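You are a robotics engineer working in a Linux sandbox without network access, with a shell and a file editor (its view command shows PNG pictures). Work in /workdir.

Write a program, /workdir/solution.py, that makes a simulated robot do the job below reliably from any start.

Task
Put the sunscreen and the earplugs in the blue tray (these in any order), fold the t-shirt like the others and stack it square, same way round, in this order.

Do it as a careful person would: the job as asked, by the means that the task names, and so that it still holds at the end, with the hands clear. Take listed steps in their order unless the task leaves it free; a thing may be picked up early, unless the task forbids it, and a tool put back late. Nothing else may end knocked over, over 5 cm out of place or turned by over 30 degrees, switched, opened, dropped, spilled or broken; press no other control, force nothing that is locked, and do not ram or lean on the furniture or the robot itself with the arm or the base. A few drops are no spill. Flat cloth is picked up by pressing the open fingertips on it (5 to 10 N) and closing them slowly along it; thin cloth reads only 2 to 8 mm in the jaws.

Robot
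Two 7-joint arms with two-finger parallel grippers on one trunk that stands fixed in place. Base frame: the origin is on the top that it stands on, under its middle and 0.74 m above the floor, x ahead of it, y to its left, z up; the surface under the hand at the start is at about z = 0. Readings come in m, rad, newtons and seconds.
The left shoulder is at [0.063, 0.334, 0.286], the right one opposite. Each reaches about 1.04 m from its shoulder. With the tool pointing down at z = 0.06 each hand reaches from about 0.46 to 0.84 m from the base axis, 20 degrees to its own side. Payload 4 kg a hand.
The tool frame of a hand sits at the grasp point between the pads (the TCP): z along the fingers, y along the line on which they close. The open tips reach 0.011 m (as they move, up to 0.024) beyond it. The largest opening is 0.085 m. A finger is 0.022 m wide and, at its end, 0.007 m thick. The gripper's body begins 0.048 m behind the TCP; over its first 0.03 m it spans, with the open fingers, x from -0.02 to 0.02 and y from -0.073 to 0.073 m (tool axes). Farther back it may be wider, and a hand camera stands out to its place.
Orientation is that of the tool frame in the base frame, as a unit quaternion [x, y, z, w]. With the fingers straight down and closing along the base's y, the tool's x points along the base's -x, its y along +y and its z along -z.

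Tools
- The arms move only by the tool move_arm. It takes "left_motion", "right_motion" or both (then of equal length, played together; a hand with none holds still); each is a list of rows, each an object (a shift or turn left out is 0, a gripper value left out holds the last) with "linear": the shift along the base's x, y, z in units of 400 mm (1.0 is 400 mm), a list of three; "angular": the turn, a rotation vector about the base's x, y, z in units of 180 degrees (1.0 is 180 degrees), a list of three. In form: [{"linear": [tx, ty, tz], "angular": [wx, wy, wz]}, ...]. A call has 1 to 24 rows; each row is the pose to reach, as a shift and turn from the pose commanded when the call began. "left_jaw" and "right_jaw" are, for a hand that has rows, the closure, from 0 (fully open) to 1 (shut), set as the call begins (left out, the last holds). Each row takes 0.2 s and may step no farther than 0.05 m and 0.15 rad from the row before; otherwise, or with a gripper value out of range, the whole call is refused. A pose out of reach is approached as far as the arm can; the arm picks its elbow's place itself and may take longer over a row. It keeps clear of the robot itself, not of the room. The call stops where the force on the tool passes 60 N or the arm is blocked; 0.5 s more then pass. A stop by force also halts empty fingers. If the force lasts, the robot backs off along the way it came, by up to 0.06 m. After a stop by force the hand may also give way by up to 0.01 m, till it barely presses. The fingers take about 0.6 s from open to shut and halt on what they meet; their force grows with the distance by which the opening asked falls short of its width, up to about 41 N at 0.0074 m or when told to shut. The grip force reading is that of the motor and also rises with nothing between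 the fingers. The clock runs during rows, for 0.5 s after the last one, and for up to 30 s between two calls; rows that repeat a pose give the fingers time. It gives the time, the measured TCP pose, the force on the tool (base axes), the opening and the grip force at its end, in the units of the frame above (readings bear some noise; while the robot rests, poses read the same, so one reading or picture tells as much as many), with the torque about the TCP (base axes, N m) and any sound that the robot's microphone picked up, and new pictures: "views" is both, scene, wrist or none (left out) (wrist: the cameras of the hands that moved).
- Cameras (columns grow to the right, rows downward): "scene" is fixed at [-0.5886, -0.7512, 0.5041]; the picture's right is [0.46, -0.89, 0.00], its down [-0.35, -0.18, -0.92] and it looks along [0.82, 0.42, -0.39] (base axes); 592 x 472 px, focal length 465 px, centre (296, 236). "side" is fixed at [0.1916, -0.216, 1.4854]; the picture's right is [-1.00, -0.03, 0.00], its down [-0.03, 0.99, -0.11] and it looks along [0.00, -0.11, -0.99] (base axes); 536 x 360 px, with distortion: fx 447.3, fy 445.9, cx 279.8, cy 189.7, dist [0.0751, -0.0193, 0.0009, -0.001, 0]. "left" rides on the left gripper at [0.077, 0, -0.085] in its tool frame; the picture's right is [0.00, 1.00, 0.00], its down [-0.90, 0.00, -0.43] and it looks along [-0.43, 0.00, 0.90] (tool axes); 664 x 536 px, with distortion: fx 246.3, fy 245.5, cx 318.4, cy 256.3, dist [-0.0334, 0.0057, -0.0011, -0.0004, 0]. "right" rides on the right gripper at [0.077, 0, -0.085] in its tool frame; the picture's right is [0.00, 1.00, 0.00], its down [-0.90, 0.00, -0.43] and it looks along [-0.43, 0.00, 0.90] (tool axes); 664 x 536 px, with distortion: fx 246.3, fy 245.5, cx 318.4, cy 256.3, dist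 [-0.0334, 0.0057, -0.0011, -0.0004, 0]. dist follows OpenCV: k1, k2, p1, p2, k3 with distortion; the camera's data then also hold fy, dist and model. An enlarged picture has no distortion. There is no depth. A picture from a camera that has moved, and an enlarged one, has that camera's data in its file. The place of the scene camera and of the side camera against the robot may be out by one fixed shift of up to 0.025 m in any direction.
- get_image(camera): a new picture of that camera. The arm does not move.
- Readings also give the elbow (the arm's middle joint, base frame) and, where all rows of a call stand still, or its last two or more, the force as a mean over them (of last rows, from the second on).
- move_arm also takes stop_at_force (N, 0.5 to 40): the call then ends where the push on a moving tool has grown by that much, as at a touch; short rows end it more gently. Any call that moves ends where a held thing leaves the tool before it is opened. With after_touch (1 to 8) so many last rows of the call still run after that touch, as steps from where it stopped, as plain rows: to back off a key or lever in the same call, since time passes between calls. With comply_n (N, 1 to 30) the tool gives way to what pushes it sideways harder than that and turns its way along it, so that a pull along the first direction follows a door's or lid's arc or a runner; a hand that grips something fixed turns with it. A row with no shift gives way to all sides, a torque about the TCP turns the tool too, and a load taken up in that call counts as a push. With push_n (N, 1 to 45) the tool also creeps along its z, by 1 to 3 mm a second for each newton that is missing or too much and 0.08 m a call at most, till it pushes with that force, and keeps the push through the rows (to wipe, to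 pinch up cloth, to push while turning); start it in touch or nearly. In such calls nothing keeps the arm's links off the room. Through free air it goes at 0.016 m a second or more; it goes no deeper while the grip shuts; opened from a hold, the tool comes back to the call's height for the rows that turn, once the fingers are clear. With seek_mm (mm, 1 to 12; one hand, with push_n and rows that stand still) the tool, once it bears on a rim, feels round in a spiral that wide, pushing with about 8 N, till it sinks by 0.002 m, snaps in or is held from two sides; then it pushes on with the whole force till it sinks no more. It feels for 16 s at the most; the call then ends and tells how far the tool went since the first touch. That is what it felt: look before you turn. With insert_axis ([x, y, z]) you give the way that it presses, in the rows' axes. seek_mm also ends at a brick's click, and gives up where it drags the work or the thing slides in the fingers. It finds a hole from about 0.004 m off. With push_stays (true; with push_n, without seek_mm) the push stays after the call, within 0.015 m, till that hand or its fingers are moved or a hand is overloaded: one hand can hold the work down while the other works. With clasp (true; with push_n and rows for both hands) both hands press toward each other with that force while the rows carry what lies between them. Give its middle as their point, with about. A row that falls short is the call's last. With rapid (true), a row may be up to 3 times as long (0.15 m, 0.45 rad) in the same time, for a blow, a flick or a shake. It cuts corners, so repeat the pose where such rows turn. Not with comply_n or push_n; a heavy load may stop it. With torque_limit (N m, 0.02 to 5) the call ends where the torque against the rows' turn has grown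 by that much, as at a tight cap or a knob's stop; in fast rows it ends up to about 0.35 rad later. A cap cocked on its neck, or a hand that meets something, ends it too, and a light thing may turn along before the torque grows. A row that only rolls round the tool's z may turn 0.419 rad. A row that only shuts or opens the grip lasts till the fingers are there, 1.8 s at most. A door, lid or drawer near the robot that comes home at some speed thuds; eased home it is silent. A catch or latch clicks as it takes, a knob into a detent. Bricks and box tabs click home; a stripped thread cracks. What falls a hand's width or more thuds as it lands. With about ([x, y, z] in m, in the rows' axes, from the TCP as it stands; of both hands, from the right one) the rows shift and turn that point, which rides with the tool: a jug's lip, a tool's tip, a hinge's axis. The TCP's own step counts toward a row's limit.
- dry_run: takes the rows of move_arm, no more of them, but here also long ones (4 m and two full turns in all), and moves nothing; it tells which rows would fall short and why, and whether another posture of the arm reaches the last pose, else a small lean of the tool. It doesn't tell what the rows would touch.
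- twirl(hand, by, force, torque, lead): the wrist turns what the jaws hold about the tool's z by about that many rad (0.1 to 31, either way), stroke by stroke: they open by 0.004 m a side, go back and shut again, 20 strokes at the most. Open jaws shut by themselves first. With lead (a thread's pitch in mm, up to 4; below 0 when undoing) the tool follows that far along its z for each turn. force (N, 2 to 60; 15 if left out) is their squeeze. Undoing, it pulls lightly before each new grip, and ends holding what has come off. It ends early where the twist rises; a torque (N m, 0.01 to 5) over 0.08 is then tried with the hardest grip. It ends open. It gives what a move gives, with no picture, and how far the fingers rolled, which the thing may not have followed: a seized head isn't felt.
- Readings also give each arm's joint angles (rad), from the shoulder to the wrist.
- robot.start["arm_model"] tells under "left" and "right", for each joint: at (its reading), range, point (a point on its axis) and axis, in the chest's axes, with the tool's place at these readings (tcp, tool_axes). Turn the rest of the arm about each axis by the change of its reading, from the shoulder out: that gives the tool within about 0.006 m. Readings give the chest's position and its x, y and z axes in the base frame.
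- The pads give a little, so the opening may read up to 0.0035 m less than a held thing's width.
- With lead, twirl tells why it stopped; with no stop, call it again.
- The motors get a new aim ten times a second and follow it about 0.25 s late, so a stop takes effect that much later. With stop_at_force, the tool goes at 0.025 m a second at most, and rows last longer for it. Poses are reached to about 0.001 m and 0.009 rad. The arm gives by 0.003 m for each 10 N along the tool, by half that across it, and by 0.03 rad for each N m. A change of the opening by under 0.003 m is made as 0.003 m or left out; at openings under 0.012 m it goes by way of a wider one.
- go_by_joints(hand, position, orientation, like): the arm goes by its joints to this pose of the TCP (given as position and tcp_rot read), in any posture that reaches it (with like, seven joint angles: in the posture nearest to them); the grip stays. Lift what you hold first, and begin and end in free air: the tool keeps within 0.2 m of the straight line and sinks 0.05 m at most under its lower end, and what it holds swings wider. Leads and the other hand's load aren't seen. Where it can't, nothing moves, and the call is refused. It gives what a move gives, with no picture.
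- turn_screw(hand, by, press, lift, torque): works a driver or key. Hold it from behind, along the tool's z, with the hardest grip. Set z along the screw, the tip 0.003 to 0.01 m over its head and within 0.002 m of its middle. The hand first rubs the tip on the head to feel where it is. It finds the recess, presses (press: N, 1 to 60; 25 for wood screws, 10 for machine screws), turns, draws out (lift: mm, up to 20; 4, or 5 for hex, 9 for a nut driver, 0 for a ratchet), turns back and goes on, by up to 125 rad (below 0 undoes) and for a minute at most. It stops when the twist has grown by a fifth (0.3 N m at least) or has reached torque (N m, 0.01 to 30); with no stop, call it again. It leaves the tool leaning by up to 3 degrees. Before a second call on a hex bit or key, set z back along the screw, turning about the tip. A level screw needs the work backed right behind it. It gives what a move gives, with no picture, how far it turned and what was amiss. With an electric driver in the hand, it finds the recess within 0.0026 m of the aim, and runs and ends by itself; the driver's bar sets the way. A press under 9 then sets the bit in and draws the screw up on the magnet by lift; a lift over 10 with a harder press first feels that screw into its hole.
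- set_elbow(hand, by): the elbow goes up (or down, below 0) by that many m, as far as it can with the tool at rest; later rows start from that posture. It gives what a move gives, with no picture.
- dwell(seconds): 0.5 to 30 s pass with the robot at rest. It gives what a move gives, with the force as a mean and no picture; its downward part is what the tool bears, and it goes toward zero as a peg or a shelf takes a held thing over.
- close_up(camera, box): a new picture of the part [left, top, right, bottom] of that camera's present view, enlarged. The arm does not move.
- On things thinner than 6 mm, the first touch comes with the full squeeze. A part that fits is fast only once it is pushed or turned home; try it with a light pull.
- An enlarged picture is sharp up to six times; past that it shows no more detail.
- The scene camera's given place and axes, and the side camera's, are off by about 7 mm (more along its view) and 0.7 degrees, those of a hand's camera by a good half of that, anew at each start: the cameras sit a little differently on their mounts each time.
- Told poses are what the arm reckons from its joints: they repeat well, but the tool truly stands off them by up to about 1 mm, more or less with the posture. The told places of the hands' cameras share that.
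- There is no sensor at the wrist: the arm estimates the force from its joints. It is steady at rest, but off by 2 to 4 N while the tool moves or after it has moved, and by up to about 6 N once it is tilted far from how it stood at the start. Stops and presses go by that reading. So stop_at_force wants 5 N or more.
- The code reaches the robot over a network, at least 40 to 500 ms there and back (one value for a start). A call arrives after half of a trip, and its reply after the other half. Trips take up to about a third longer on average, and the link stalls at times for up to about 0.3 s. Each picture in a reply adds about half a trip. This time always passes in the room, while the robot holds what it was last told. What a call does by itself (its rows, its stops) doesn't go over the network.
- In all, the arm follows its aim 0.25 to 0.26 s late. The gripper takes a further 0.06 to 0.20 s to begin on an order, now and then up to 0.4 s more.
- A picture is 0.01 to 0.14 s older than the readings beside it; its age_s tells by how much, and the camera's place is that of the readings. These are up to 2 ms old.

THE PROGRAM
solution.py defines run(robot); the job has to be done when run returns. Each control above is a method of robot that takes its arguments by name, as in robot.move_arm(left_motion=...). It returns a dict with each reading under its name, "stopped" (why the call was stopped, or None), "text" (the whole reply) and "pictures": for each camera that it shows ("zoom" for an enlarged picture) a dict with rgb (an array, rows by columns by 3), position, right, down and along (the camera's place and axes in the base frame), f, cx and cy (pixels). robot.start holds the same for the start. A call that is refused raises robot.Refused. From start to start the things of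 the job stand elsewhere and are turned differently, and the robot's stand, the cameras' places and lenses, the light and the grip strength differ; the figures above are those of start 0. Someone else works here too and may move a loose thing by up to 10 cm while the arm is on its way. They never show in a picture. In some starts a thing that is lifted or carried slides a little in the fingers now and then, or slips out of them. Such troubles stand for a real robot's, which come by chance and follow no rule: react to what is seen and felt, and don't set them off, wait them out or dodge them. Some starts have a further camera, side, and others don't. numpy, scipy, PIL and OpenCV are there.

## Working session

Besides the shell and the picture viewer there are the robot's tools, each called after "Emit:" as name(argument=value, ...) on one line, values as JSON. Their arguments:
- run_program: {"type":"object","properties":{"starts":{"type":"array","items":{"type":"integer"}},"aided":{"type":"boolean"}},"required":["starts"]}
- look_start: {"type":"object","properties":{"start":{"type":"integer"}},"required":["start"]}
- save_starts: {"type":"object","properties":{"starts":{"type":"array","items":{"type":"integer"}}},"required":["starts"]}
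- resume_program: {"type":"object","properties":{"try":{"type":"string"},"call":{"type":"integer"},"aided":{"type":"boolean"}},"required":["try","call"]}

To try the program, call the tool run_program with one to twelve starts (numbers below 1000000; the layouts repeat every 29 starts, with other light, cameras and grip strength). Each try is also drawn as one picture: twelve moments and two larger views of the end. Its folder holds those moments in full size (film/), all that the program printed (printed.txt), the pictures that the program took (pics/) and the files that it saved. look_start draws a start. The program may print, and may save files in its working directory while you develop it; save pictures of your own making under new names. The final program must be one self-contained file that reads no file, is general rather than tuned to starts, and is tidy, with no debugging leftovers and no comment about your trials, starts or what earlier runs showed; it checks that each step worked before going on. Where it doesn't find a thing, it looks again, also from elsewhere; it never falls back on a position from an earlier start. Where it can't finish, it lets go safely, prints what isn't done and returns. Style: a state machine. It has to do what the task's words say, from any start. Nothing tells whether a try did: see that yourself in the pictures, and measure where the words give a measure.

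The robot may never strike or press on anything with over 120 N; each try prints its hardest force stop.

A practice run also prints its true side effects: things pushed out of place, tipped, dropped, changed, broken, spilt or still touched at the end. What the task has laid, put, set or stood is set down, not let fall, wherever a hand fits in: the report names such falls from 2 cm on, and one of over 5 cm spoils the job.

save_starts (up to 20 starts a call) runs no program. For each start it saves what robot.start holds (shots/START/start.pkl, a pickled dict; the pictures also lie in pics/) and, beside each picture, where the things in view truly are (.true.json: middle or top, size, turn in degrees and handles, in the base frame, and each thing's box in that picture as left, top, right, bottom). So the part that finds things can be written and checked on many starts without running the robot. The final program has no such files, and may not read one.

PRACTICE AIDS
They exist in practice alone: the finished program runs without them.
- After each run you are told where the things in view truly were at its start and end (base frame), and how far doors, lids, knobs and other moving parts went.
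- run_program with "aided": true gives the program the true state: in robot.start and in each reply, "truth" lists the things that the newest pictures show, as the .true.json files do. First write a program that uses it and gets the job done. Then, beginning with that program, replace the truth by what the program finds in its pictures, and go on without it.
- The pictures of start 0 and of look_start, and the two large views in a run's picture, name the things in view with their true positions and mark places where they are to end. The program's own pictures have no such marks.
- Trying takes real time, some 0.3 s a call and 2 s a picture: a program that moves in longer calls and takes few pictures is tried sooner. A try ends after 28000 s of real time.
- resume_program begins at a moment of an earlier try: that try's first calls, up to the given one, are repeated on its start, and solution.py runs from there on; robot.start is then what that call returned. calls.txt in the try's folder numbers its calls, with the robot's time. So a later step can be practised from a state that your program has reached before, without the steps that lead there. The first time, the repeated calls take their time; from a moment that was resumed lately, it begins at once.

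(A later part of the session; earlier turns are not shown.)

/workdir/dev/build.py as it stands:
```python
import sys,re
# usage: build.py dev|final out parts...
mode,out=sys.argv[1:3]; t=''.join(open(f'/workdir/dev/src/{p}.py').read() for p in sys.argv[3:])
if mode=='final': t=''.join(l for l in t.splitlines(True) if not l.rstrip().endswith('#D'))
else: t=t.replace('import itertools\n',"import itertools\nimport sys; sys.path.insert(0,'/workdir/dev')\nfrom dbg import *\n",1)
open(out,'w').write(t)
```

View /workdir/dev/o.png

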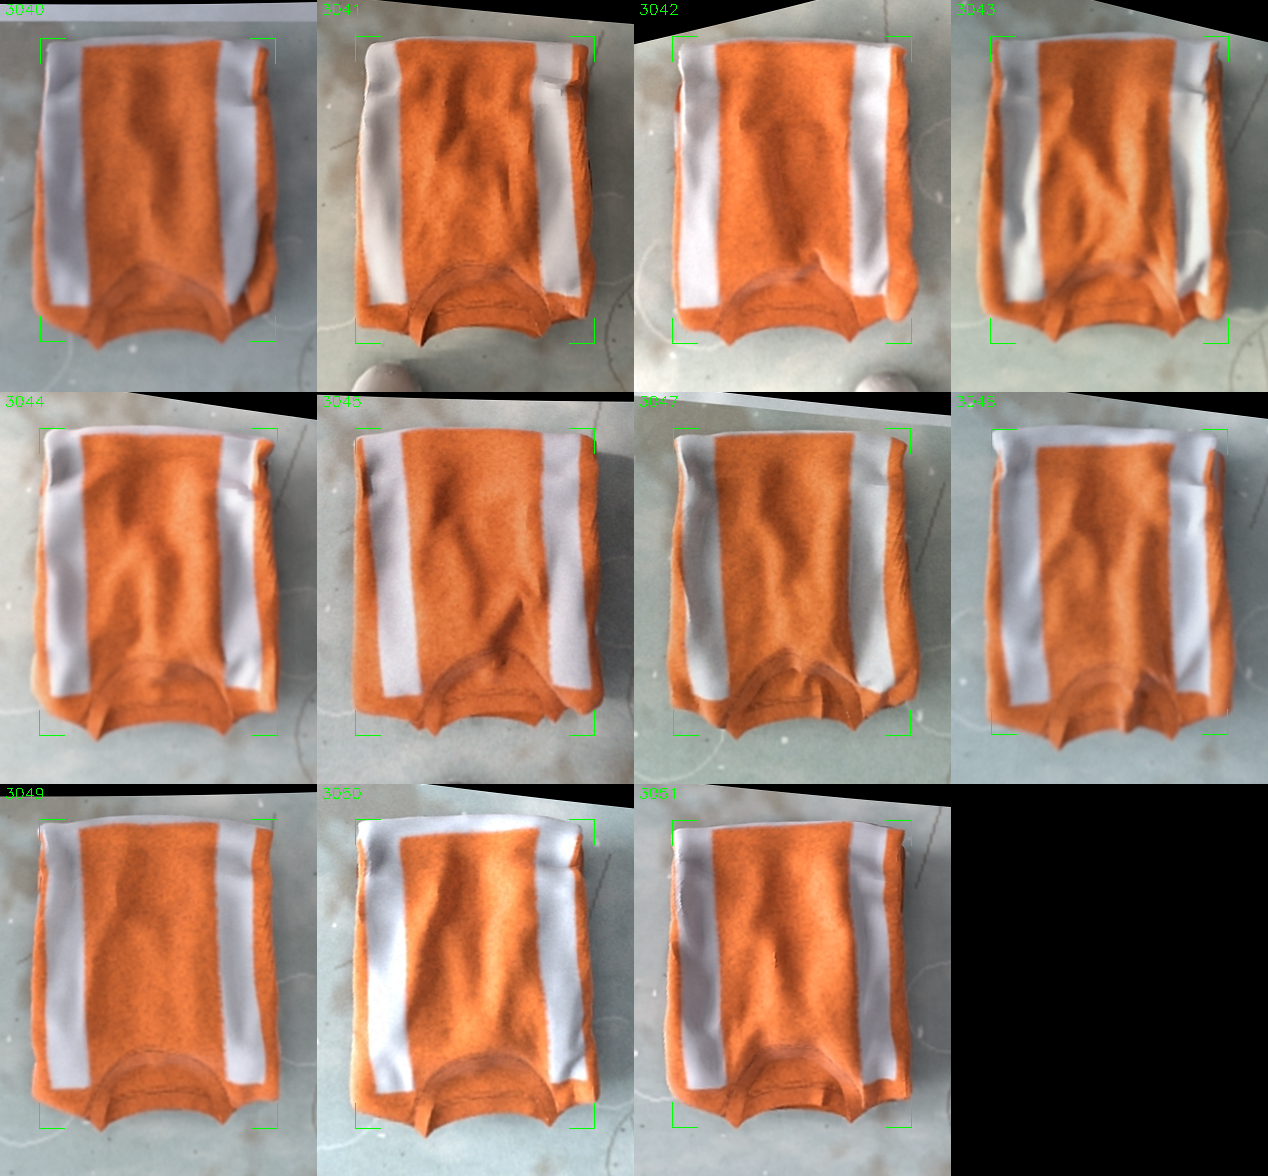

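```bash
cd /workdir/dev; python build.py final final.py a_base b_see c_plan d_job; python lint.py final.py | grep -v "methods \[\]"; cp final.py ../solution.py; cp final.py final_037.py; cp -r src src_037; rm -rf /tmp/tm
```

```text
unused globals ['run']
unused attrs set()
long []
1255 lines ["        print('Trouble: %s.' % why)", "            print('Trouble: %s.' % refusal)", "        print('Not done: %s.' % '; '.join(undone) if undone else 'Done.')"]
```

Emit:
run_program(starts=[3046,3052,3053,3054,3055,3056,3057,3058,3059,3060,3061,3062])

```text
start 3046: the program ran to its end; ended at 454 s after 186 calls; force stops 0; side effects: none; picture: runs/037_start3046/film.png
truly, at the start (base frame, m): sunscreen middle [0.103, 0.07, 0.056], turned 37.0 degrees; blue tray top [0.44, -0.33, 0.004], turned 90.0 degrees; earplugs middle [0.172, -0.163, 0.023], turned 22.0 degrees; orange t-shirt middle [0.417, 0.148, 0.011], its own corners (two of the hem, then the upper outer ends) [[0.656, -0.126, 0.002], [0.614, 0.35, 0.002], [0.287, 0.51, 0.009], [0.347, -0.178, 0.001]], the middle of its top edge [0.218, 0.174, 0.002], 66% lying open; blue tray middle [0.44, -0.33, 0.02], turned 90.0 degrees
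truly, at the end (base frame, m): sunscreen middle [0.385, -0.355, 0.06], turned -38.0 degrees; blue tray top [0.44, -0.33, 0.004], turned 90.0 degrees; earplugs middle [0.494, -0.329, 0.027], turned -38.0 degrees; orange t-shirt middle [0.465, 0.691, 0.054], its own corners (two of the hem, then the upper outer ends) [[0.32, 0.623, 0.05], [0.364, 0.736, 0.044], [0.373, 0.692, 0.044], [0.366, 0.713, 0.056]], the middle of its top edge [0.283, 0.724, 0.041], 29% lying open; blue tray middle [0.44, -0.33, 0.02], turned 90.0 degrees
Done.

start 3052: the program ran to its end; ended at 656 s after 258 calls; force stops 0; side effects: none; picture: runs/037_start3052/film.png
truly, at the start (base frame, m): sunscreen middle [0.125, -0.085, 0.056], turned 172.0 degrees; blue tray top [0.44, -0.68, 0.004], turned 90.0 degrees; earplugs middle [0.071, -0.534, 0.023], turned 156.0 degrees; orange t-shirt middle [0.417, -0.202, 0.011], its own corners (two of the hem, then the upper outer ends) [[0.656, -0.476, 0.002], [0.614, 0.0, 0.002], [0.287, 0.16, 0.009], [0.347, -0.528, 0.001]], the middle of its top edge [0.218, -0.176, 0.002], 66% lying open; padlock middle [0.08, -0.42, 0.008], turned -93.0 degrees
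truly, at the end (base frame, m): sunscreen middle [0.41, -0.692, 0.025], turned -66.0 degrees; blue tray top [0.44, -0.68, 0.004], turned 90.0 degrees; earplugs middle [0.071, -0.534, 0.023], turned 156.0 degrees; orange t-shirt middle [0.417, -0.202, 0.011], its own corners (two of the hem, then the upper outer ends) [[0.656, -0.476, 0.002], [0.614, 0.0, 0.002], [0.287, 0.16, 0.009], [0.347, -0.528, 0.001]], the middle of its top edge [0.218, -0.176, 0.002], 66% lying open; folded orange t-shirt middle [0.377, 0.365, 0.029], turned 100.0 degrees; folded orange t-shirt middle [0.382, 0.372, 0.01], turned 97.0 degrees; blue tray middle [0.44, -0.68, 0.02], turned 90.0 degrees; padlock middle [0.08, -0.42, 0.008], turned -93.0 degrees
Trouble: not found: tray.
Trouble: a move ended early: stopped in row 5 (right hand): the held thing left the tool; the commanded pose is now the measured one.
Trouble: no way to bring the earplugs to the tray.
Trouble: no way to bring the earplugs to the tray.
Trouble: no way to bring the earplugs to the tray.
Trouble: no way to bring the earplugs to the tray.
Trouble: no way to bring the earplugs to the tray.
Trouble: no way to bring the earplugs to the tray.
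Trouble: stowing the earplugs did not work in 6 tries.
Not done: earplugs not in the tray; the t-shirt is not folded and stacked.

start 3053: the program ran to its end; ended at 437 s after 175 calls; force stops 0; side effects: none; picture: runs/037_start3053/film.png
truly, at the start (base frame, m): sunscreen middle [0.04, -0.235, 0.056], turned -150.0 degrees; blue tray top [0.39, -0.68, 0.004], turned 90.0 degrees; earplugs middle [0.056, -0.75, 0.023], turned -5.0 degrees; orange t-shirt middle [0.367, -0.202, 0.011], its own corners (two of the hem, then the upper outer ends) [[0.606, -0.477, 0.002], [0.564, -0.001, 0.002], [0.238, 0.16, 0.009], [0.297, -0.528, 0.001]], the middle of its top edge [0.168, -0.176, 0.002], 66% lying open; blue tray middle [0.39, -0.68, 0.02], turned 90.0 degrees
truly, at the end (base frame, m): sunscreen middle [0.334, -0.707, 0.06], turned 136.0 degrees; blue tray top [0.39, -0.68, 0.004], turned 90.0 degrees; earplugs middle [0.447, -0.684, 0.027], turned 66.0 degrees; orange t-shirt middle [0.421, 0.389, 0.053], its own corners (two of the hem, then the upper outer ends) [[0.289, 0.324, 0.044], [0.296, 0.456, 0.043], [0.349, 0.415, 0.054], [0.313, 0.374, 0.046]], the middle of its top edge [0.239, 0.394, 0.041], 29% lying open; folded orange t-shirt middle [0.393, 0.384, 0.029], turned 87.0 degrees; blue tray middle [0.39, -0.68, 0.02], turned 90.0 degrees; folded orange t-shirt middle [0.399, 0.389, 0.01], turned 84.0 degrees; padlock middle [0.03, -0.42, 0.008], turned -93.0 degrees
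Done.

start 3054: the program ran to its end; ended at 364 s after 177 calls; force stops 0; side effects: none; picture: runs/037_start3054/film.png
truly, at the start (base frame, m): sunscreen middle [0.12, -0.036, 0.056], turned 177.0 degrees; blue tray top [0.44, -0.73, 0.004], turned 90.0 degrees; earplugs middle [0.13, -0.666, 0.023], turned -28.0 degrees; orange t-shirt middle [0.413, -0.283, 0.011], its own corners (two of the hem, then the upper outer ends) [[0.652, -0.558, 0.002], [0.61, -0.082, 0.001], [0.284, 0.079, 0.009], [0.343, -0.609, 0.001]], the middle of its top edge [0.215, -0.257, 0.002], 65% lying open; blue tray middle [0.44, -0.73, 0.02], turned 90.0 degrees
truly, at the end (base frame, m): sunscreen middle [0.387, -0.754, 0.06], turned 57.0 degrees; blue tray top [0.44, -0.73, 0.004], turned 90.0 degrees; earplugs middle [0.497, -0.727, 0.027], turned 16.0 degrees; orange t-shirt middle [0.394, 0.331, 0.051], its own corners (two of the hem, then the upper outer ends) [[0.278, 0.279, 0.051], [0.259, 0.38, 0.044], [0.3, 0.299, 0.044], [0.31, 0.349, 0.054]], the middle of its top edge [0.218, 0.298, 0.041], 29% lying open; folded orange t-shirt middle [0.372, 0.324, 0.029], turned 94.0 degrees; folded orange t-shirt middle [0.377, 0.33, 0.01], turned 91.0 degrees; blue tray middle [0.44, -0.73, 0.02], turned 90.0 degrees; padlock middle [0.08, -0.47, 0.008], turned -93.0 degrees
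Done.

start 3055: the program ran to its end; ended at 394 s after 185 calls; force stops 0; side effects: none; picture: runs/037_start3055/film.png
truly, at the start (base frame, m): sunscreen middle [0.027, 0.188, 0.056], turned 127.0 degrees; blue tray top [0.44, -0.33, 0.004], turned 90.0 degrees; earplugs middle [0.173, -0.218, 0.023], turned 42.0 degrees; orange t-shirt middle [0.396, 0.137, 0.011], its own corners (two of the hem, then the upper outer ends) [[0.625, -0.146, 0.002], [0.601, 0.331, 0.001], [0.281, 0.504, 0.009], [0.314, -0.185, 0.001]], the middle of its top edge [0.199, 0.171, 0.002], 65% lying open; blue tray middle [0.44, -0.33, 0.02], turned 90.0 degrees
truly, at the end (base frame, m): sunscreen middle [0.386, -0.354, 0.06], turned 36.0 degrees; blue tray top [0.44, -0.33, 0.004], turned 90.0 degrees; earplugs middle [0.495, -0.329, 0.027], turned -4.0 degrees; orange t-shirt middle [0.5, 0.713, 0.053], its own corners (two of the hem, then the upper outer ends) [[0.37, 0.632, 0.049], [0.377, 0.77, 0.043], [0.396, 0.687, 0.051], [0.398, 0.695, 0.065]], the middle of its top edge [0.321, 0.691, 0.041], 29% lying open; blue tray middle [0.44, -0.33, 0.02], turned 90.0 degrees
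Done.

start 3056: the program ran to its end; ended at 325 s after 175 calls; force stops 0; side effects: none; picture: runs/037_start3056/film.png
truly, at the start (base frame, m): sunscreen middle [0.17, -0.387, 0.056], turned 78.0 degrees; blue tray top [0.44, -0.73, 0.004], turned 90.0 degrees; earplugs middle [0.107, -0.592, 0.023], turned -154.0 degrees; orange t-shirt middle [0.417, -0.252, 0.011], its own corners (two of the hem, then the upper outer ends) [[0.656, -0.526, 0.002], [0.614, -0.05, 0.002], [0.287, 0.11, 0.009], [0.347, -0.578, 0.001]], the middle of its top edge [0.218, -0.226, 0.002], 66% lying open; folded orange t-shirt middle [0.438, 0.328, 0.029], turned 96.0 degrees; padlock middle [0.08, -0.47, 0.008], turned -93.0 degrees; folded orange t-shirt middle [0.442, 0.334, 0.01], turned 93.0 degrees
truly, at the end (base frame, m): sunscreen middle [0.385, -0.757, 0.06], turned 108.0 degrees; blue tray top [0.44, -0.73, 0.004], turned 90.0 degrees; earplugs middle [0.496, -0.73, 0.027], turned -109.0 degrees; orange t-shirt middle [0.465, 0.328, 0.053], its own corners (two of the hem, then the upper outer ends) [[0.326, 0.256, 0.045], [0.336, 0.383, 0.043], [0.375, 0.3, 0.057], [0.385, 0.3, 0.056]], the middle of its top edge [0.29, 0.311, 0.044], 28% lying open; folded orange t-shirt middle [0.438, 0.328, 0.029], turned 96.0 degrees; folded orange t-shirt middle [0.443, 0.334, 0.01], turned 93.0 degrees; blue tray middle [0.44, -0.73, 0.02], turned 90.0 degrees; padlock middle [0.08, -0.47, 0.008], turned -93.0 degrees
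Done.

start 3057: the program ran to its end; ended at 453 s after 209 calls; force stops 0; side effects: none; picture: runs/037_start3057/film.png
truly, at the start (base frame, m): sunscreen middle [0.144, 0.023, 0.056], turned -60.0 degrees; blue tray top [0.44, -0.33, 0.004], turned 90.0 degrees; earplugs middle [0.044, -0.189, 0.023], turned 64.0 degrees; orange t-shirt middle [0.406, 0.131, 0.011], its own corners (two of the hem, then the upper outer ends) [[0.639, -0.15, 0.002], [0.609, 0.327, 0.001], [0.286, 0.496, 0.009], [0.328, -0.193, 0.001]], the middle of its top edge [0.209, 0.162, 0.002], 65% lying open; blue tray middle [0.44, -0.33, 0.02], turned 90.0 degrees
truly, at the end (base frame, m): sunscreen middle [0.387, -0.352, 0.06], turned -134.0 degrees; blue tray top [0.44, -0.33, 0.004], turned 90.0 degrees; earplugs middle [0.497, -0.328, 0.027], turned 5.0 degrees; orange t-shirt middle [0.512, 0.712, 0.053], its own corners (two of the hem, then the upper outer ends) [[0.388, 0.627, 0.05], [0.378, 0.76, 0.044], [0.428, 0.694, 0.044], [0.408, 0.705, 0.056]], the middle of its top edge [0.327, 0.709, 0.041], 28% lying open; blue tray middle [0.44, -0.33, 0.02], turned 90.0 degrees
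Done.

start 3058: the program ran to its end; ended at 497 s after 193 calls; force stops 0; side effects: none; picture: runs/037_start3058/film.png
truly, at the start (base frame, m): sunscreen middle [0.097, 0.027, 0.056], turned 166.0 degrees; blue tray top [0.44, -0.33, 0.004], turned 90.0 degrees; earplugs middle [0.071, -0.159, 0.023], turned -175.0 degrees; orange t-shirt middle [0.433, 0.145, 0.011], its own corners (two of the hem, then the upper outer ends) [[0.667, -0.133, 0.002], [0.634, 0.343, 0.001], [0.31, 0.51, 0.009], [0.357, -0.179, 0.001]], the middle of its top edge [0.235, 0.175, 0.002], 66% lying open; blue tray middle [0.44, -0.33, 0.02], turned 90.0 degrees
truly, at the end (base frame, m): sunscreen middle [0.385, -0.352, 0.06], turned 91.0 degrees; blue tray top [0.44, -0.33, 0.004], turned 90.0 degrees; earplugs middle [0.493, -0.329, 0.027], turned 125.0 degrees; orange t-shirt middle [0.473, 0.733, 0.052], its own corners (two of the hem, then the upper outer ends) [[0.352, 0.653, 0.046], [0.356, 0.77, 0.043], [0.384, 0.705, 0.044], [0.376, 0.71, 0.057]], the middle of its top edge [0.29, 0.708, 0.041], 29% lying open; blue tray middle [0.44, -0.33, 0.02], turned 90.0 degrees
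Done.

start 3059: the program ran to its end; ended at 489 s after 219 calls; force stops 0; side effects: none; picture: runs/037_start3059/film.png
truly, at the start (base frame, m): sunscreen middle [0.022, 0.198, 0.056], turned 144.0 degrees; blue tray top [0.44, -0.33, 0.004], turned 90.0 degrees; earplugs middle [0.014, -0.175, 0.023], turned -158.0 degrees; orange t-shirt middle [0.426, 0.123, 0.011], its own corners (two of the hem, then the upper outer ends) [[0.651, -0.163, 0.002], [0.634, 0.314, 0.001], [0.316, 0.491, 0.009], [0.34, -0.199, 0.001]], the middle of its top edge [0.23, 0.159, 0.002], 65% lying open; blue tray middle [0.44, -0.33, 0.02], turned 90.0 degrees
truly, at the end (base frame, m): sunscreen middle [0.385, -0.352, 0.06], turned 54.0 degrees; blue tray top [0.44, -0.33, 0.004], turned 90.0 degrees; earplugs middle [0.494, -0.327, 0.027], turned 52.0 degrees; orange t-shirt middle [0.458, 0.734, 0.055], its own corners (two of the hem, then the upper outer ends) [[0.355, 0.635, 0.043], [0.352, 0.778, 0.046], [0.338, 0.732, 0.042], [0.375, 0.722, 0.049]], the middle of its top edge [0.266, 0.731, 0.041], 29% lying open; blue tray middle [0.44, -0.33, 0.02], turned 90.0 degrees
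Done.

start 3060: the program ran to its end; ended at 391 s after 185 calls; force stops 0; side effects: none; picture: runs/037_start3060/film.png
truly, at the start (base frame, m): sunscreen middle [0.043, 0.127, 0.056], turned 85.0 degrees; blue tray top [0.44, -0.33, 0.004], turned 90.0 degrees; earplugs middle [0.048, -0.188, 0.023], turned 159.0 degrees; orange t-shirt middle [0.4, 0.122, 0.011], its own corners (two of the hem, then the upper outer ends) [[0.631, -0.159, 0.002], [0.604, 0.318, 0.001], [0.282, 0.488, 0.009], [0.321, -0.201, 0.001]], the middle of its top edge [0.203, 0.154, 0.002], 65% lying open; blue tray middle [0.44, -0.33, 0.02], turned 90.0 degrees
truly, at the end (base frame, m): sunscreen middle [0.385, -0.355, 0.06], turned -5.0 degrees; blue tray top [0.44, -0.33, 0.004], turned 90.0 degrees; earplugs middle [0.495, -0.329, 0.027], turned 99.0 degrees; orange t-shirt middle [0.419, 0.716, 0.052], its own corners (two of the hem, then the upper outer ends) [[0.264, 0.617, 0.044], [0.285, 0.775, 0.042], [0.337, 0.729, 0.044], [0.344, 0.695, 0.054]], the middle of its top edge [0.237, 0.72, 0.041], 29% lying open; blue tray middle [0.44, -0.33, 0.02], turned 90.0 degrees
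Done.

start 3061: the program ran to its end; ended at 389 s after 187 calls; force stops 0; side effects: none; picture: runs/037_start3061/film.png
truly, at the start (base frame, m): sunscreen middle [0.126, -0.22, 0.056], turned -130.0 degrees; blue tray top [0.44, -0.73, 0.004], turned 90.0 degrees; earplugs middle [0.128, -0.658, 0.023], turned 103.0 degrees; orange t-shirt middle [0.412, -0.274, 0.011], its own corners (two of the hem, then the upper outer ends) [[0.642, -0.556, 0.002], [0.615, -0.079, 0.002], [0.293, 0.092, 0.009], [0.332, -0.597, 0.001]], the middle of its top edge [0.214, -0.242, 0.002], 65% lying open; blue tray middle [0.44, -0.73, 0.02], turned 90.0 degrees
truly, at the end (base frame, m): sunscreen middle [0.384, -0.758, 0.06], turned 170.0 degrees; blue tray top [0.44, -0.73, 0.004], turned 90.0 degrees; earplugs middle [0.493, -0.732, 0.027], turned 148.0 degrees; orange t-shirt middle [0.382, 0.303, 0.052], its own corners (two of the hem, then the upper outer ends) [[0.256, 0.219, 0.044], [0.268, 0.332, 0.044], [0.282, 0.329, 0.053], [0.299, 0.289, 0.055]], the middle of its top edge [0.205, 0.291, 0.043], 29% lying open; folded orange t-shirt middle [0.358, 0.296, 0.029], turned 93.0 degrees; folded orange t-shirt middle [0.363, 0.302, 0.01], turned 90.0 degrees; blue tray middle [0.44, -0.73, 0.02], turned 90.0 degrees; padlock middle [0.08, -0.47, 0.008], turned -93.0 degrees
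Done.

start 3062: the program ran to its end; ended at 398 s after 175 calls; force stops 0; side effects: none; picture: runs/037_start3062/film.png
truly, at the start (base frame, m): sunscreen middle [0.064, -0.125, 0.056], turned -117.0 degrees; blue tray top [0.44, -0.73, 0.004], turned 90.0 degrees; earplugs middle [0.107, -0.612, 0.023], turned -123.0 degrees; orange t-shirt middle [0.407, -0.26, 0.011], its own corners (two of the hem, then the upper outer ends) [[0.635, -0.545, 0.002], [0.614, -0.068, 0.001], [0.294, 0.107, 0.009], [0.323, -0.582, 0.001]], the middle of its top edge [0.211, -0.225, 0.002], 65% lying open; blue tray middle [0.44, -0.73, 0.02], turned 90.0 degrees
truly, at the end (base frame, m): sunscreen middle [0.383, -0.754, 0.06], turned 127.0 degrees; blue tray top [0.44, -0.73, 0.004], turned 90.0 degrees; earplugs middle [0.496, -0.731, 0.027], turned -77.0 degrees; orange t-shirt middle [0.474, 0.327, 0.053], its own corners (two of the hem, then the upper outer ends) [[0.346, 0.272, 0.051], [0.366, 0.379, 0.053], [0.37, 0.343, 0.047], [0.367, 0.329, 0.063]], the middle of its top edge [0.297, 0.329, 0.041], 29% lying open; folded orange t-shirt middle [0.45, 0.322, 0.029], turned 87.0 degrees; folded orange t-shirt middle [0.455, 0.328, 0.01], turned 85.0 degrees; blue tray middle [0.44, -0.73, 0.02], turned 90.0 degrees; padlock middle [0.08, -0.47, 0.008], turned -93.0 degrees
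Done.
```

```bash
cd /workdir/dev; python fv.py 037 4 0.0012 last 2>&1 | tail -30; ls /workdir/runs | tail -20
```

```text
3046 pile [0.358 0.288] stack [0.367 0.298] over [3, 10] collar end 2 top 0.034 pattern off [8. 4.] 1.0 home 4mm 1deg
3053 pile [0.353 0.286] stack [0.366 0.304] over [9, 10] collar end 3 top 0.036 pattern off [10.  8.] 2.5 home 0mm 0deg
3054 pile [0.355 0.287] stack [0.371 0.296] over [6, 6] collar end 6 top 0.034 pattern off [8. 0.] 2.5 home 0mm 0deg
3055 pile [0.354 0.286] stack [0.367 0.303] over [9, 11] collar end 3 top 0.036 pattern off [10.  5.] 3.0 home 0mm -2deg
3056 pile [0.357 0.287] stack [0.364 0.292] over [-1, 8] collar end -5 top 0.036 pattern off [ 8. -2.] -0.5 home 0mm 0deg
3057 pile [0.355 0.286] stack [0.364 0.296] over [11, 2] collar end 1 top 0.034 pattern off [10.  8.] 2.0 home 4mm -4deg
3058 pile [0.353 0.284] stack [0.362 0.291] over [5, 4] collar end 4 top 0.036 pattern off [6. 2.] 0.5 home 2mm -4deg
3059 pile [0.354 0.286] stack [0.364 0.301] over [13, -2] collar end 12 top 0.036 pattern off [4. 6.] 1.0 home 3mm -0deg
3060 pile [0.355 0.286] stack [0.368 0.305] over [10, 10] collar end 1 top 0.036 pattern off [10. 16.] 1.5 home 3mm 2deg
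3061 pile [0.355 0.286] stack [0.369 0.3  ] over [13, 5] collar end 3 top 0.034 pattern off [10.  8.] 2.5 home 0mm 0deg
3062 pile [0.355 0.286] stack [0.365 0.3  ] over [9, 7] collar end 1 top 0.034 pattern off [10.  6.] 2.5 home 0mm 0deg
036_start3044
036_start3045
036_start3046
036_start3047
036_start3048
036_start3049
036_start3050
036_start3051
037_start3046
037_start3052
037_start3053
037_start3054
037_start3055
037_start3056
037_start3057
037_start3058
037_start3059
037_start3060
037_start3061
037_start3062
```

```bash
cd /workdir; cat runs/037_start3052/printed.txt; cat runs/037_start3052/calls.txt | head -120; ls runs/037_start3052 runs/037_start3052/pics | head -120
```

```text
Trouble: not found: tray.
Trouble: a move ended early: stopped in row 5 (right hand): the held thing left the tool; the commanded pose is now the measured one.
Trouble: no way to bring the earplugs to the tray.
Trouble: no way to bring the earplugs to the tray.
Trouble: no way to bring the earplugs to the tray.
Trouble: no way to bring the earplugs to the tray.
Trouble: no way to bring the earplugs to the tray.
Trouble: no way to bring the earplugs to the tray.
Trouble: stowing the earplugs did not work in 6 tries.
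Not done: earplugs not in the tray; the t-shirt is not folded and stacked.
1 6.3 s go_by_joints
2 13.5 s go_by_joints
3 14.6 s move_arm
4 15.0 s get_image
5 15.7 s get_image
6 19.4 s move_arm
7 19.9 s get_image
8 20.5 s get_image
9 23.8 s move_arm
10 24.2 s get_image
11 24.9 s get_image
12 29.6 s move_arm
13 30.0 s get_image
14 30.7 s get_image
15 54.9 s go_by_joints
16 57.8 s go_by_joints
17 58.9 s move_arm
18 59.3 s get_image
19 60.0 s get_image
20 63.4 s move_arm
21 63.8 s get_image
22 64.5 s get_image
23 68.1 s move_arm
24 68.5 s get_image
25 69.2 s get_image
26 72.6 s move_arm
27 73.0 s get_image
28 73.7 s get_image
29 91.3 s dwell
30 92.4 s move_arm
31 97.8 s go_by_joints
32 101.1 s go_by_joints
33 102.2 s move_arm
34 102.6 s get_image
35 103.3 s get_image
36 107.0 s move_arm
37 107.4 s get_image
38 108.1 s get_image
39 111.4 s move_arm
40 111.8 s get_image
41 112.5 s get_image
42 117.0 s move_arm
43 117.5 s get_image
44 118.1 s get_image
45 133.8 s go_by_joints
46 140.6 s go_by_joints
47 141.0 s dry_run
48 141.7 s dry_run
49 143.0 s move_arm
50 143.4 s get_image
51 146.3 s move_arm
52 146.7 s get_image
53 149.6 s move_arm
54 150.0 s get_image
55 152.3 s move_arm
56 154.1 s move_arm
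57 155.8 s dwell
58 157.5 s move_arm
59 159.2 s move_arm
60 161.0 s go_by_joints
61 165.8 s go_by_joints
62 167.4 s move_arm
63 167.8 s get_image
64 168.5 s get_image
65 172.2 s move_arm
66 172.6 s get_image
67 173.2 s get_image
68 176.6 s move_arm
69 177.0 s get_image
70 177.7 s get_image
71 182.2 s move_arm
72 182.6 s get_image
73 183.3 s get_image
74 194.0 s go_by_joints
75 196.9 s go_by_joints
76 198.0 s move_arm
77 198.4 s get_image
78 199.1 s get_image
79 202.8 s move_arm
80 203.2 s get_image
81 203.8 s get_image
82 207.4 s move_arm
83 207.9 s get_image
84 208.5 s get_image
85 211.2 s move_arm
86 211.6 s get_image
87 212.2 s get_image
88 240.1 s go_by_joints
89 250.6 s go_by_joints
90 251.1 s dry_run
91 251.6 s dry_run
92 252.9 s move_arm
93 253.3 s get_image
94 256.2 s move_arm
95 256.6 s get_image
96 260.2 s move_arm
97 260.6 s get_image
98 262.9 s move_arm
99 265.5 s move_arm
100 268.0 s move_arm
101 270.7 s move_arm
102 272.2 s move_arm
103 273.5 s move_arm
104 275.9 s move_arm
105 277.2 s move_arm
106 279.5 s move_arm
107 281.5 s go_by_joints
108 289.4 s go_by_joints
109 291.2 s move_arm
110 291.6 s get_image
111 292.4 s get_image
112 296.1 s move_arm
113 296.5 s get_image
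114 297.1 s get_image
115 300.4 s move_arm
116 300.8 s get_image
117 301.5 s get_image
118 305.4 s move_arm
119 305.8 s get_image
120 306.5 s get_image
runs/037_start3052:
calls.txt
film
film.png
pics
printed.txt
solution.py

runs/037_start3052/pics:
000_left.json
000_left.png
000_right.json
000_right.png
000_scene.json
000_scene.png
000_side.json
000_side.png
006_left.json
006_left.png
007_right.json
007_right.png
010_left.json
010_left.png
011_right.json
011_right.png
013_left.json
013_left.png
014_right.json
014_right.png
017_left.json
017_left.png
019_right.json
019_right.png
024_left.json
024_left.png
025_right.json
025_right.png
028_left.json
028_left.png
029_right.json
029_right.png
032_left.json
032_left.png
033_right.json
033_right.png
035_left.json
035_left.png
036_right.json
036_right.png
045_left.json
045_left.png
046_right.json
046_right.png
049_left.json
049_left.png
050_right.json
050_right.png
053_left.json
053_left.png
054_right.json
054_right.png
056_left.json
056_left.png
058_right.json
058_right.png
066_right.json
066_right.png
068_right.json
068_right.png
071_right.json
071_right.png
082_left.json
082_left.png
083_right.json
083_right.png
085_left.json
085_left.png
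086_right.json
086_right.png
089_left.json
089_left.png
090_right.json
090_right.png
092_left.json
092_left.png
093_right.json
093_right.png
098_left.json
098_left.png
099_right.json
099_right.png
101_left.json
101_left.png
102_right.json
102_right.png
105_left.json
105_left.png
106_right.json
106_right.png
108_left.json
108_left.png
109_right.json
109_right.png
117_right.json
117_right.png
119_right.json
119_right.png
121_right.json
121_right.png
136_left.json
136_left.png
137_right.json
137_right.png
139_left.json
139_left.png
140_right.json
140_right.png
142_left.json
142_left.png
143_right.json
```

View /workdir/dev/o.png

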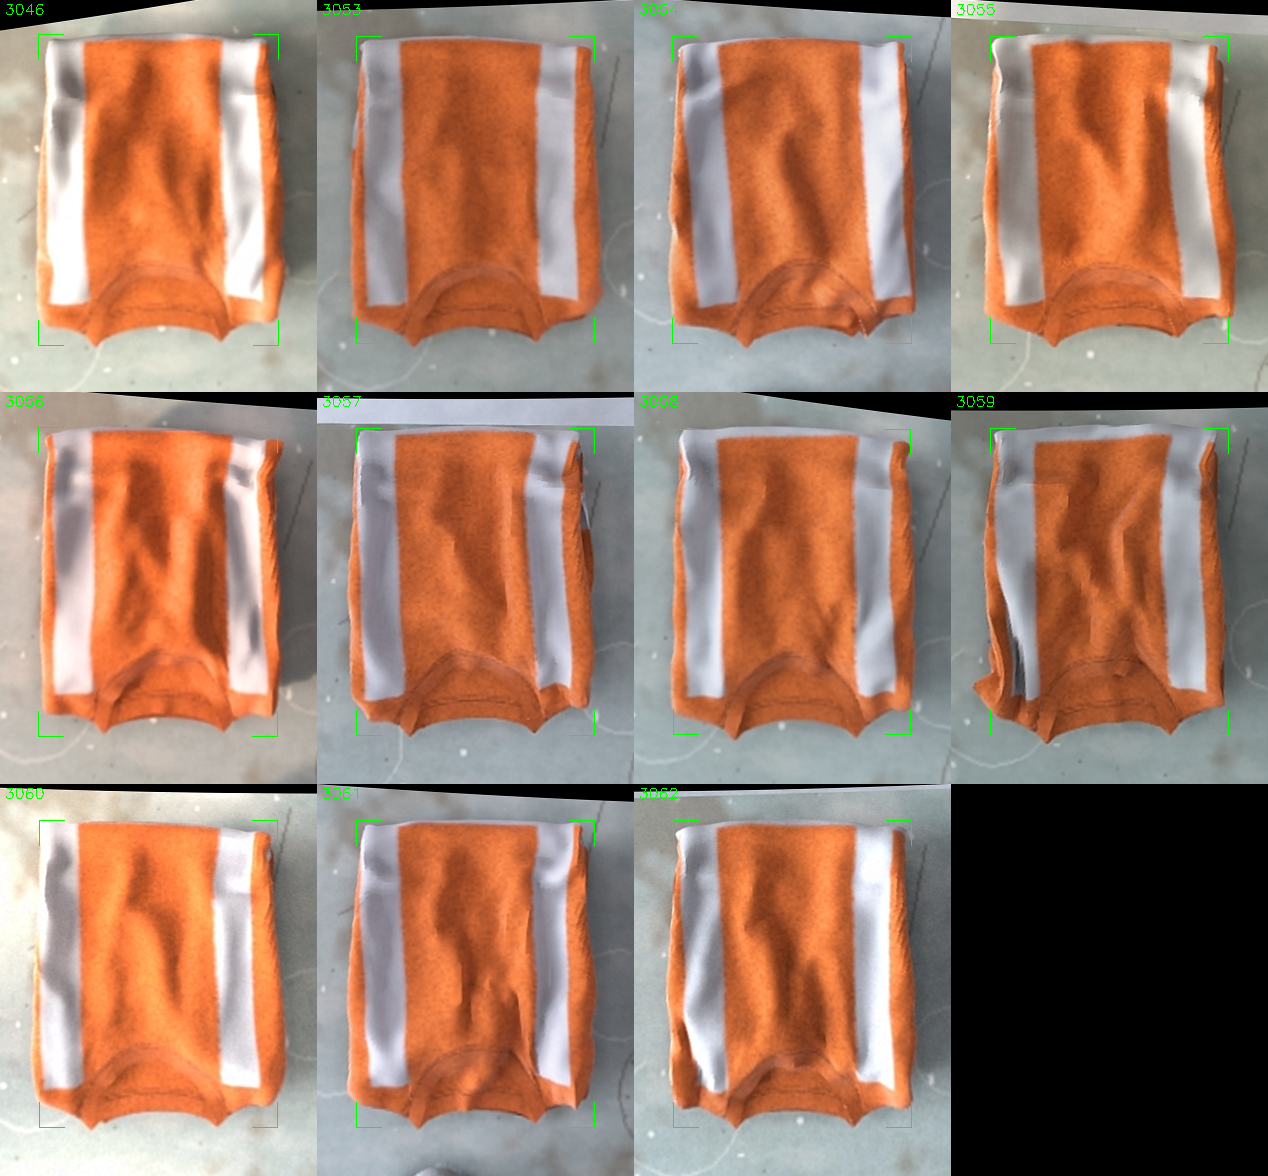

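View /workdir/runs/037_start3052/film.png

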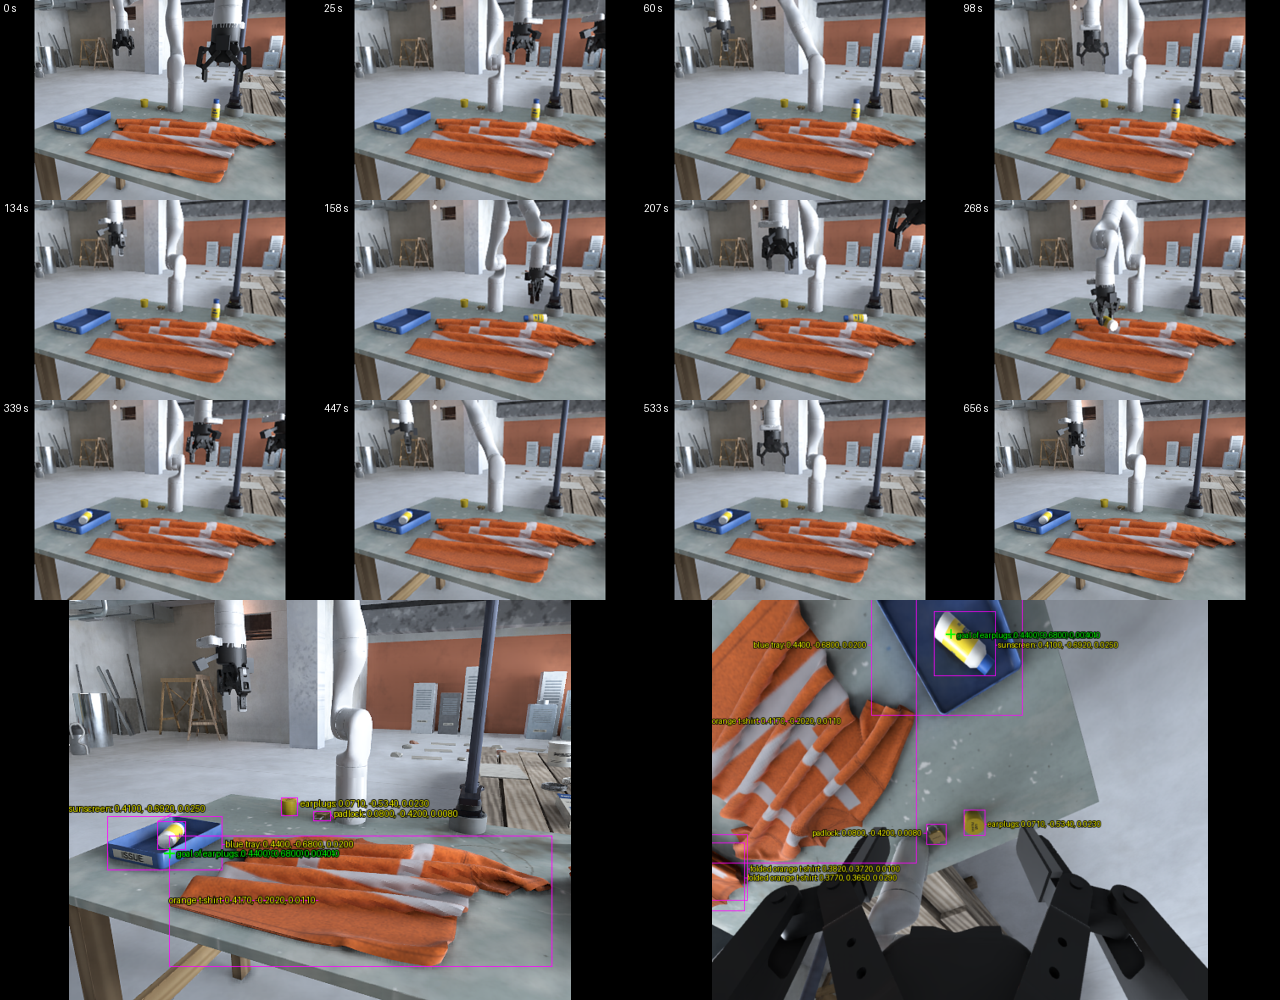

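```bash
cd /workdir/dev; wc -l src/*.py; cat src/a_base.py
```

```text
  243 src/a_base.py
  445 src/b_see.py
  108 src/c_plan.py
  496 src/d_job.py
   58 src/t_items.py
   22 src/t_pat.py
 1372 total
"""Stow the sunscreen and the earplugs in the tray, fold the t-shirt and stack it on its pile."""
import itertools
import re
from collections import Counter
from dataclasses import dataclass, replace

import cv2
import numpy as np
from scipy.optimize import least_squares
from scipy.spatial.transform import Rotation as Rot

HANDS = ('left', 'right')
SIDE = {'left': 1, 'right': -1}
OTHER = {'left': 'right', 'right': 'left'}
X, Y, Z = np.eye(3)


class Trouble(Exception):
    """A step did not work out."""


class Hopeless(Trouble):
    """Trying again won't help."""


# ---------------------------------------------------------------- geometry

def vec(*values):
    return np.array(values, float)


def norm(v):
    return float(np.linalg.norm(v))


def unit(v):
    return v / max(norm(v), 1e-9)


def heading(degrees):
    """Level unit vector at this azimuth."""
    a = np.radians(degrees)
    return vec(np.cos(a), np.sin(a), 0)


def azimuth(v):
    return float(np.degrees(np.arctan2(v[1], v[0])))


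def wrap(degrees):
    return (degrees + 180) % 360 - 180


def level(p, z=0.0):
    return vec(p[0], p[1], z)


def about_z(degrees):
    return Rot.from_euler('z', degrees, degrees=True)


def down(yaw, lean=(0, 0, 0)):
    """Fingers down, camera at azimuth yaw + 180; lean is a level vector (degrees) that the tips point to."""
    return Rot.from_rotvec(np.cross(lean, Z), degrees=True) * about_z(yaw) * Rot.from_quat([0, 1, 0, 0])


def clearance(balls, capsules):
    """Least gap between balls (x, y, z, radius) and capsules (end, end, radius)."""
    a, b, radius = (np.array(part, float) for part in zip(*capsules))
    offset, axis = balls[:, None, :3] - a, b - a
    t = np.clip((offset * axis).sum(2) / np.maximum((axis * axis).sum(1), 1e-9), 0, 1)
    return float((np.linalg.norm(offset - t[..., None] * axis, axis=2) - radius - balls[:, 3:]).min())


# ---------------------------------------------------------------- the robot's build

SHOULDER = {hand: vec(0.06, 0.33 * SIDE[hand], 0.286) for hand in HANDS}
UPPER_ARM, FOREARM, WRIST = 0.4208, 0.3143, 0.3095
JOINT_LIMITS = vec(3.054, 2.199, 3.054, 2.53, 3.054, 2.042, 3.054)
FULL_OPENING = 0.0853
TRUNK = [(vec(0, 0, 0), vec(0, 0, 0.04), 0.055), (vec(-0.09, 0, 0.088), vec(0.05, 0, 0.088), 0.036),
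         (vec(0, 0, 0.09), vec(-0.24, 0.03, 1.05), 0.03)]
COLUMNS = [(level(s), s, 0.05) for s in SHOULDER.values()] + [(s, s, 0.075) for s in SHOULDER.values()]


def hand_balls(position, rot, opening=FULL_OPENING):
    """The gripper, its camera and the last link, as balls."""
    balls = [(0.086, 0, -0.103, 0.032)] + [(0, 0, -z, 0.043) for z in np.linspace(0.10, WRIST, 6)]
    for s in (1, -1):
        y = s * (opening / 2 + 0.001)
        balls += [(0, y, 0.006, 0.011), (0, y + s * 0.003, -0.015, 0.014), (0, y + s * 0.012, -0.045, 0.02),
                  (0, s * 0.03 + y / 2, -0.08, 0.024), (0.055, s * 0.025, -0.155, 0.025)]
    balls = np.array(balls)
    return np.c_[rot.apply(balls[:, :3]) + position, balls[:, 3]]


def zyz(matrix):
    return vec(np.arctan2(matrix[1, 2], matrix[0, 2]), np.arccos(np.clip(matrix[2, 2], -1, 1)),
               np.arctan2(matrix[2, 1], -matrix[2, 0]))


def posture(hand, position, rot, swivel=0.0, flip=False):
    """Joint angles and arm balls for a pose, the elbow swung outward by swivel; None if out of reach."""
    shoulder, wrist = SHOULDER[hand], position - WRIST * rot.apply(Z)
    span = norm(wrist - shoulder)
    if not 0.26 < span < 0.715:
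        return None
    along = (wrist - shoulder) / span
    up = Rot.from_rotvec(-SIDE[hand] * swivel * along, degrees=True).apply(unit(Z - along * along[2]))
    foot = (span ** 2 + UPPER_ARM ** 2 - FOREARM ** 2) / (2 * span)
    elbow = shoulder + foot * along + np.sqrt(UPPER_ARM ** 2 - foot ** 2) * up
    upper, fore = unit(elbow - shoulder), unit(wrist - elbow)
    hinge = unit(np.cross(upper, fore))
    first = zyz(np.c_[np.cross(hinge, upper), hinge, upper])
    last = zyz(np.c_[np.cross(hinge, fore), hinge, fore].T @ (rot * about_z(180)).as_matrix())
    if abs(first[2]) > np.pi / 2:
        first = first * (1, -1, 1) + (np.pi, 0, np.pi)
    if flip:
        last = last * (1, -1, 1) + (np.pi, 0, np.pi)
    s = SIDE[hand]
    joints = np.r_[first, np.arccos(upper @ fore), last] * (-s, 1, s, 1, s, 1, s)
    links = np.r_[np.linspace(shoulder, elbow, 7)[3:], np.linspace(elbow, wrist, 6)[1:]]
    return (joints + np.pi) % (2 * np.pi) - np.pi, np.c_[links, np.full(len(links), 0.05)]


def pivoted(position, rot):
    """The pose of a hand that stood upright at the position and has tilted about its fingertips."""
    return position - 0.02 * (rot.apply(Z) + Z), rot


def reach(hand, position, yaw, lean=(0, 0, 0)):
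    """The pose asked for, leaning further outward or inward only as far as the arm demands."""
    outward = unit(level(position - SHOULDER[hand]))
    for extra in sorted(range(-40, 80), key=abs):
        pose = pivoted(position, down(yaw, lean + extra * outward))
        found = posture(hand, *pose)
        if found and abs(found[0][5]) < 1.93:
            return pose
    return pivoted(position, down(yaw, lean))


# ---------------------------------------------------------------- moving

class Rig:
    """The two arms. A stage is a dict: hand -> (position, rotation)."""

    def __init__(self, robot):
        self.robot, self.reply = robot, robot.start
        trace(self)  #D

    def pose(self, hand):
        return vec(*self.reply[hand + '_position']), Rot.from_quat(self.reply[hand + '_tcp_rot'])

    def opening(self, hand):
        return self.reply[hand + '_opening']

    def push(self, hand):
        """The force that seems to push the hand back along its fingers."""
        return -float(vec(*self.reply[hand + '_contact_force']) @ self.pose(hand)[1].apply(Z))

    def links(self, hand):
        """The arm as it stands, as capsules."""
        position, rot = self.pose(hand)
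        chain = [SHOULDER[hand], vec(*self.reply[hand + '_elbow']), position - WRIST * rot.apply(Z), position]
        return [(a, b, r) for a, b, r in zip(chain, chain[1:], (0.055, 0.05, 0.09))]

    def motions(self, stages):
        return {hand + '_motion': [{'linear': ((s[hand][0] - self.pose(hand)[0]) / 0.4).tolist(),
                                    'angular': ((s[hand][1] * self.pose(hand)[1].inv()).as_rotvec() / np.pi).tolist()}
                                   for s in stages] for hand in stages[0]}

    def split(self, stages, step, turn):
        """Rows of at most this step and turn that pass through the stages."""
        rows, last = [], {hand: self.pose(hand) for hand in HANDS}
        for stage in stages:
            legs = {h: (stage[h][0] - last[h][0], (stage[h][1] * last[h][1].inv()).as_rotvec()) for h in stage}
            count = max(1, *(int(np.ceil(max(norm(d) / step, norm(w) / turn) - 1e-3)) for d, w in legs.values()))
            rows += [{h: (last[h][0] + d * k, Rot.from_rotvec(w * k) * last[h][1]) for h, (d, w) in legs.items()}
                     for k in np.arange(1, count + 1) / count]
            last = stage
        return rows

    def play(self, rows, opening=None, **options):
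        """One call; true if it ran to its end."""
        jaws = {hand + '_jaw': float(np.clip(1 - width / FULL_OPENING, 0, 1))
                for hand, width in (opening or {}).items()}
        self.reply = self.robot.move_arm(**self.motions(rows), **jaws, **options)
        trace(self)  #D
        return not self.reply['stopped'] and 'out of reach' not in self.reply['text']

    def move(self, *stages, step=0.048, turn=0.145, opening=None, shortfalls=0, **options):
        """Go through the stages on straight lines, passing over so many rows out of reach; true if it got there."""
        while stages:
            rows = self.split(stages, step, turn)
            count = len(rows) if len(rows) <= 24 else min(24, (len(rows) + 1) // 2)
            if not self.play(rows[:count], opening, **options):
                short = re.search(r'out of reach.*?row (\d+)', self.reply['text'])
                if self.reply['stopped'] or not (short and shortfalls):
                    return False
                count, shortfalls = int(short.group(1)) + 1, shortfalls - 1
            stages, opening = rows[count:], None
        return True

    def go(self, *stages, **options):
        if not self.move(*stages, **options):
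            raise Trouble('a move ended early: %s' % (self.reply['stopped'] or 'out of reach'))

    def stay(self, hands, rows=1, **options):
        return self.play([self.shifted(hands, 0)] * rows, **options)

    def shifted(self, hands, by):
        return {hand: (self.pose(hand)[0] + by, self.pose(hand)[1]) for hand in hands}

    def can_reach(self, *stages):
        try:
            text = self.robot.dry_run(**self.motions(stages))['text']
        except self.robot.Refused:
            return False
        note('dry', text[:300])  #D
        return 'every row is in reach' in text

    def swing(self, hand, pose, joints=None):
        """Go by the joints, into a known posture; true if the arm got there."""
        if joints is None:
            joints = posture(hand, *pose)[0]
        try:
            self.reply = self.robot.go_by_joints(hand=hand, position=pose[0].tolist(),
                                                 orientation=pose[1].as_quat().tolist(), like=joints.tolist())
        except self.robot.Refused as why:  #D
            note('refused', why); return False  #D
        except self.robot.Refused:
            return False
        trace(self)  #D
        return not self.reply['stopped'] and norm(self.pose(hand)[0] - pose[0]) < 0.01

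    def wait(self, seconds):
        self.reply = self.robot.dwell(seconds=seconds)
        trace(self)  #D

    def picture(self, hand):
        reply = self.robot.get_image(camera=hand)
        saw(reply)  #D
        return reply['pictures'][hand]
```

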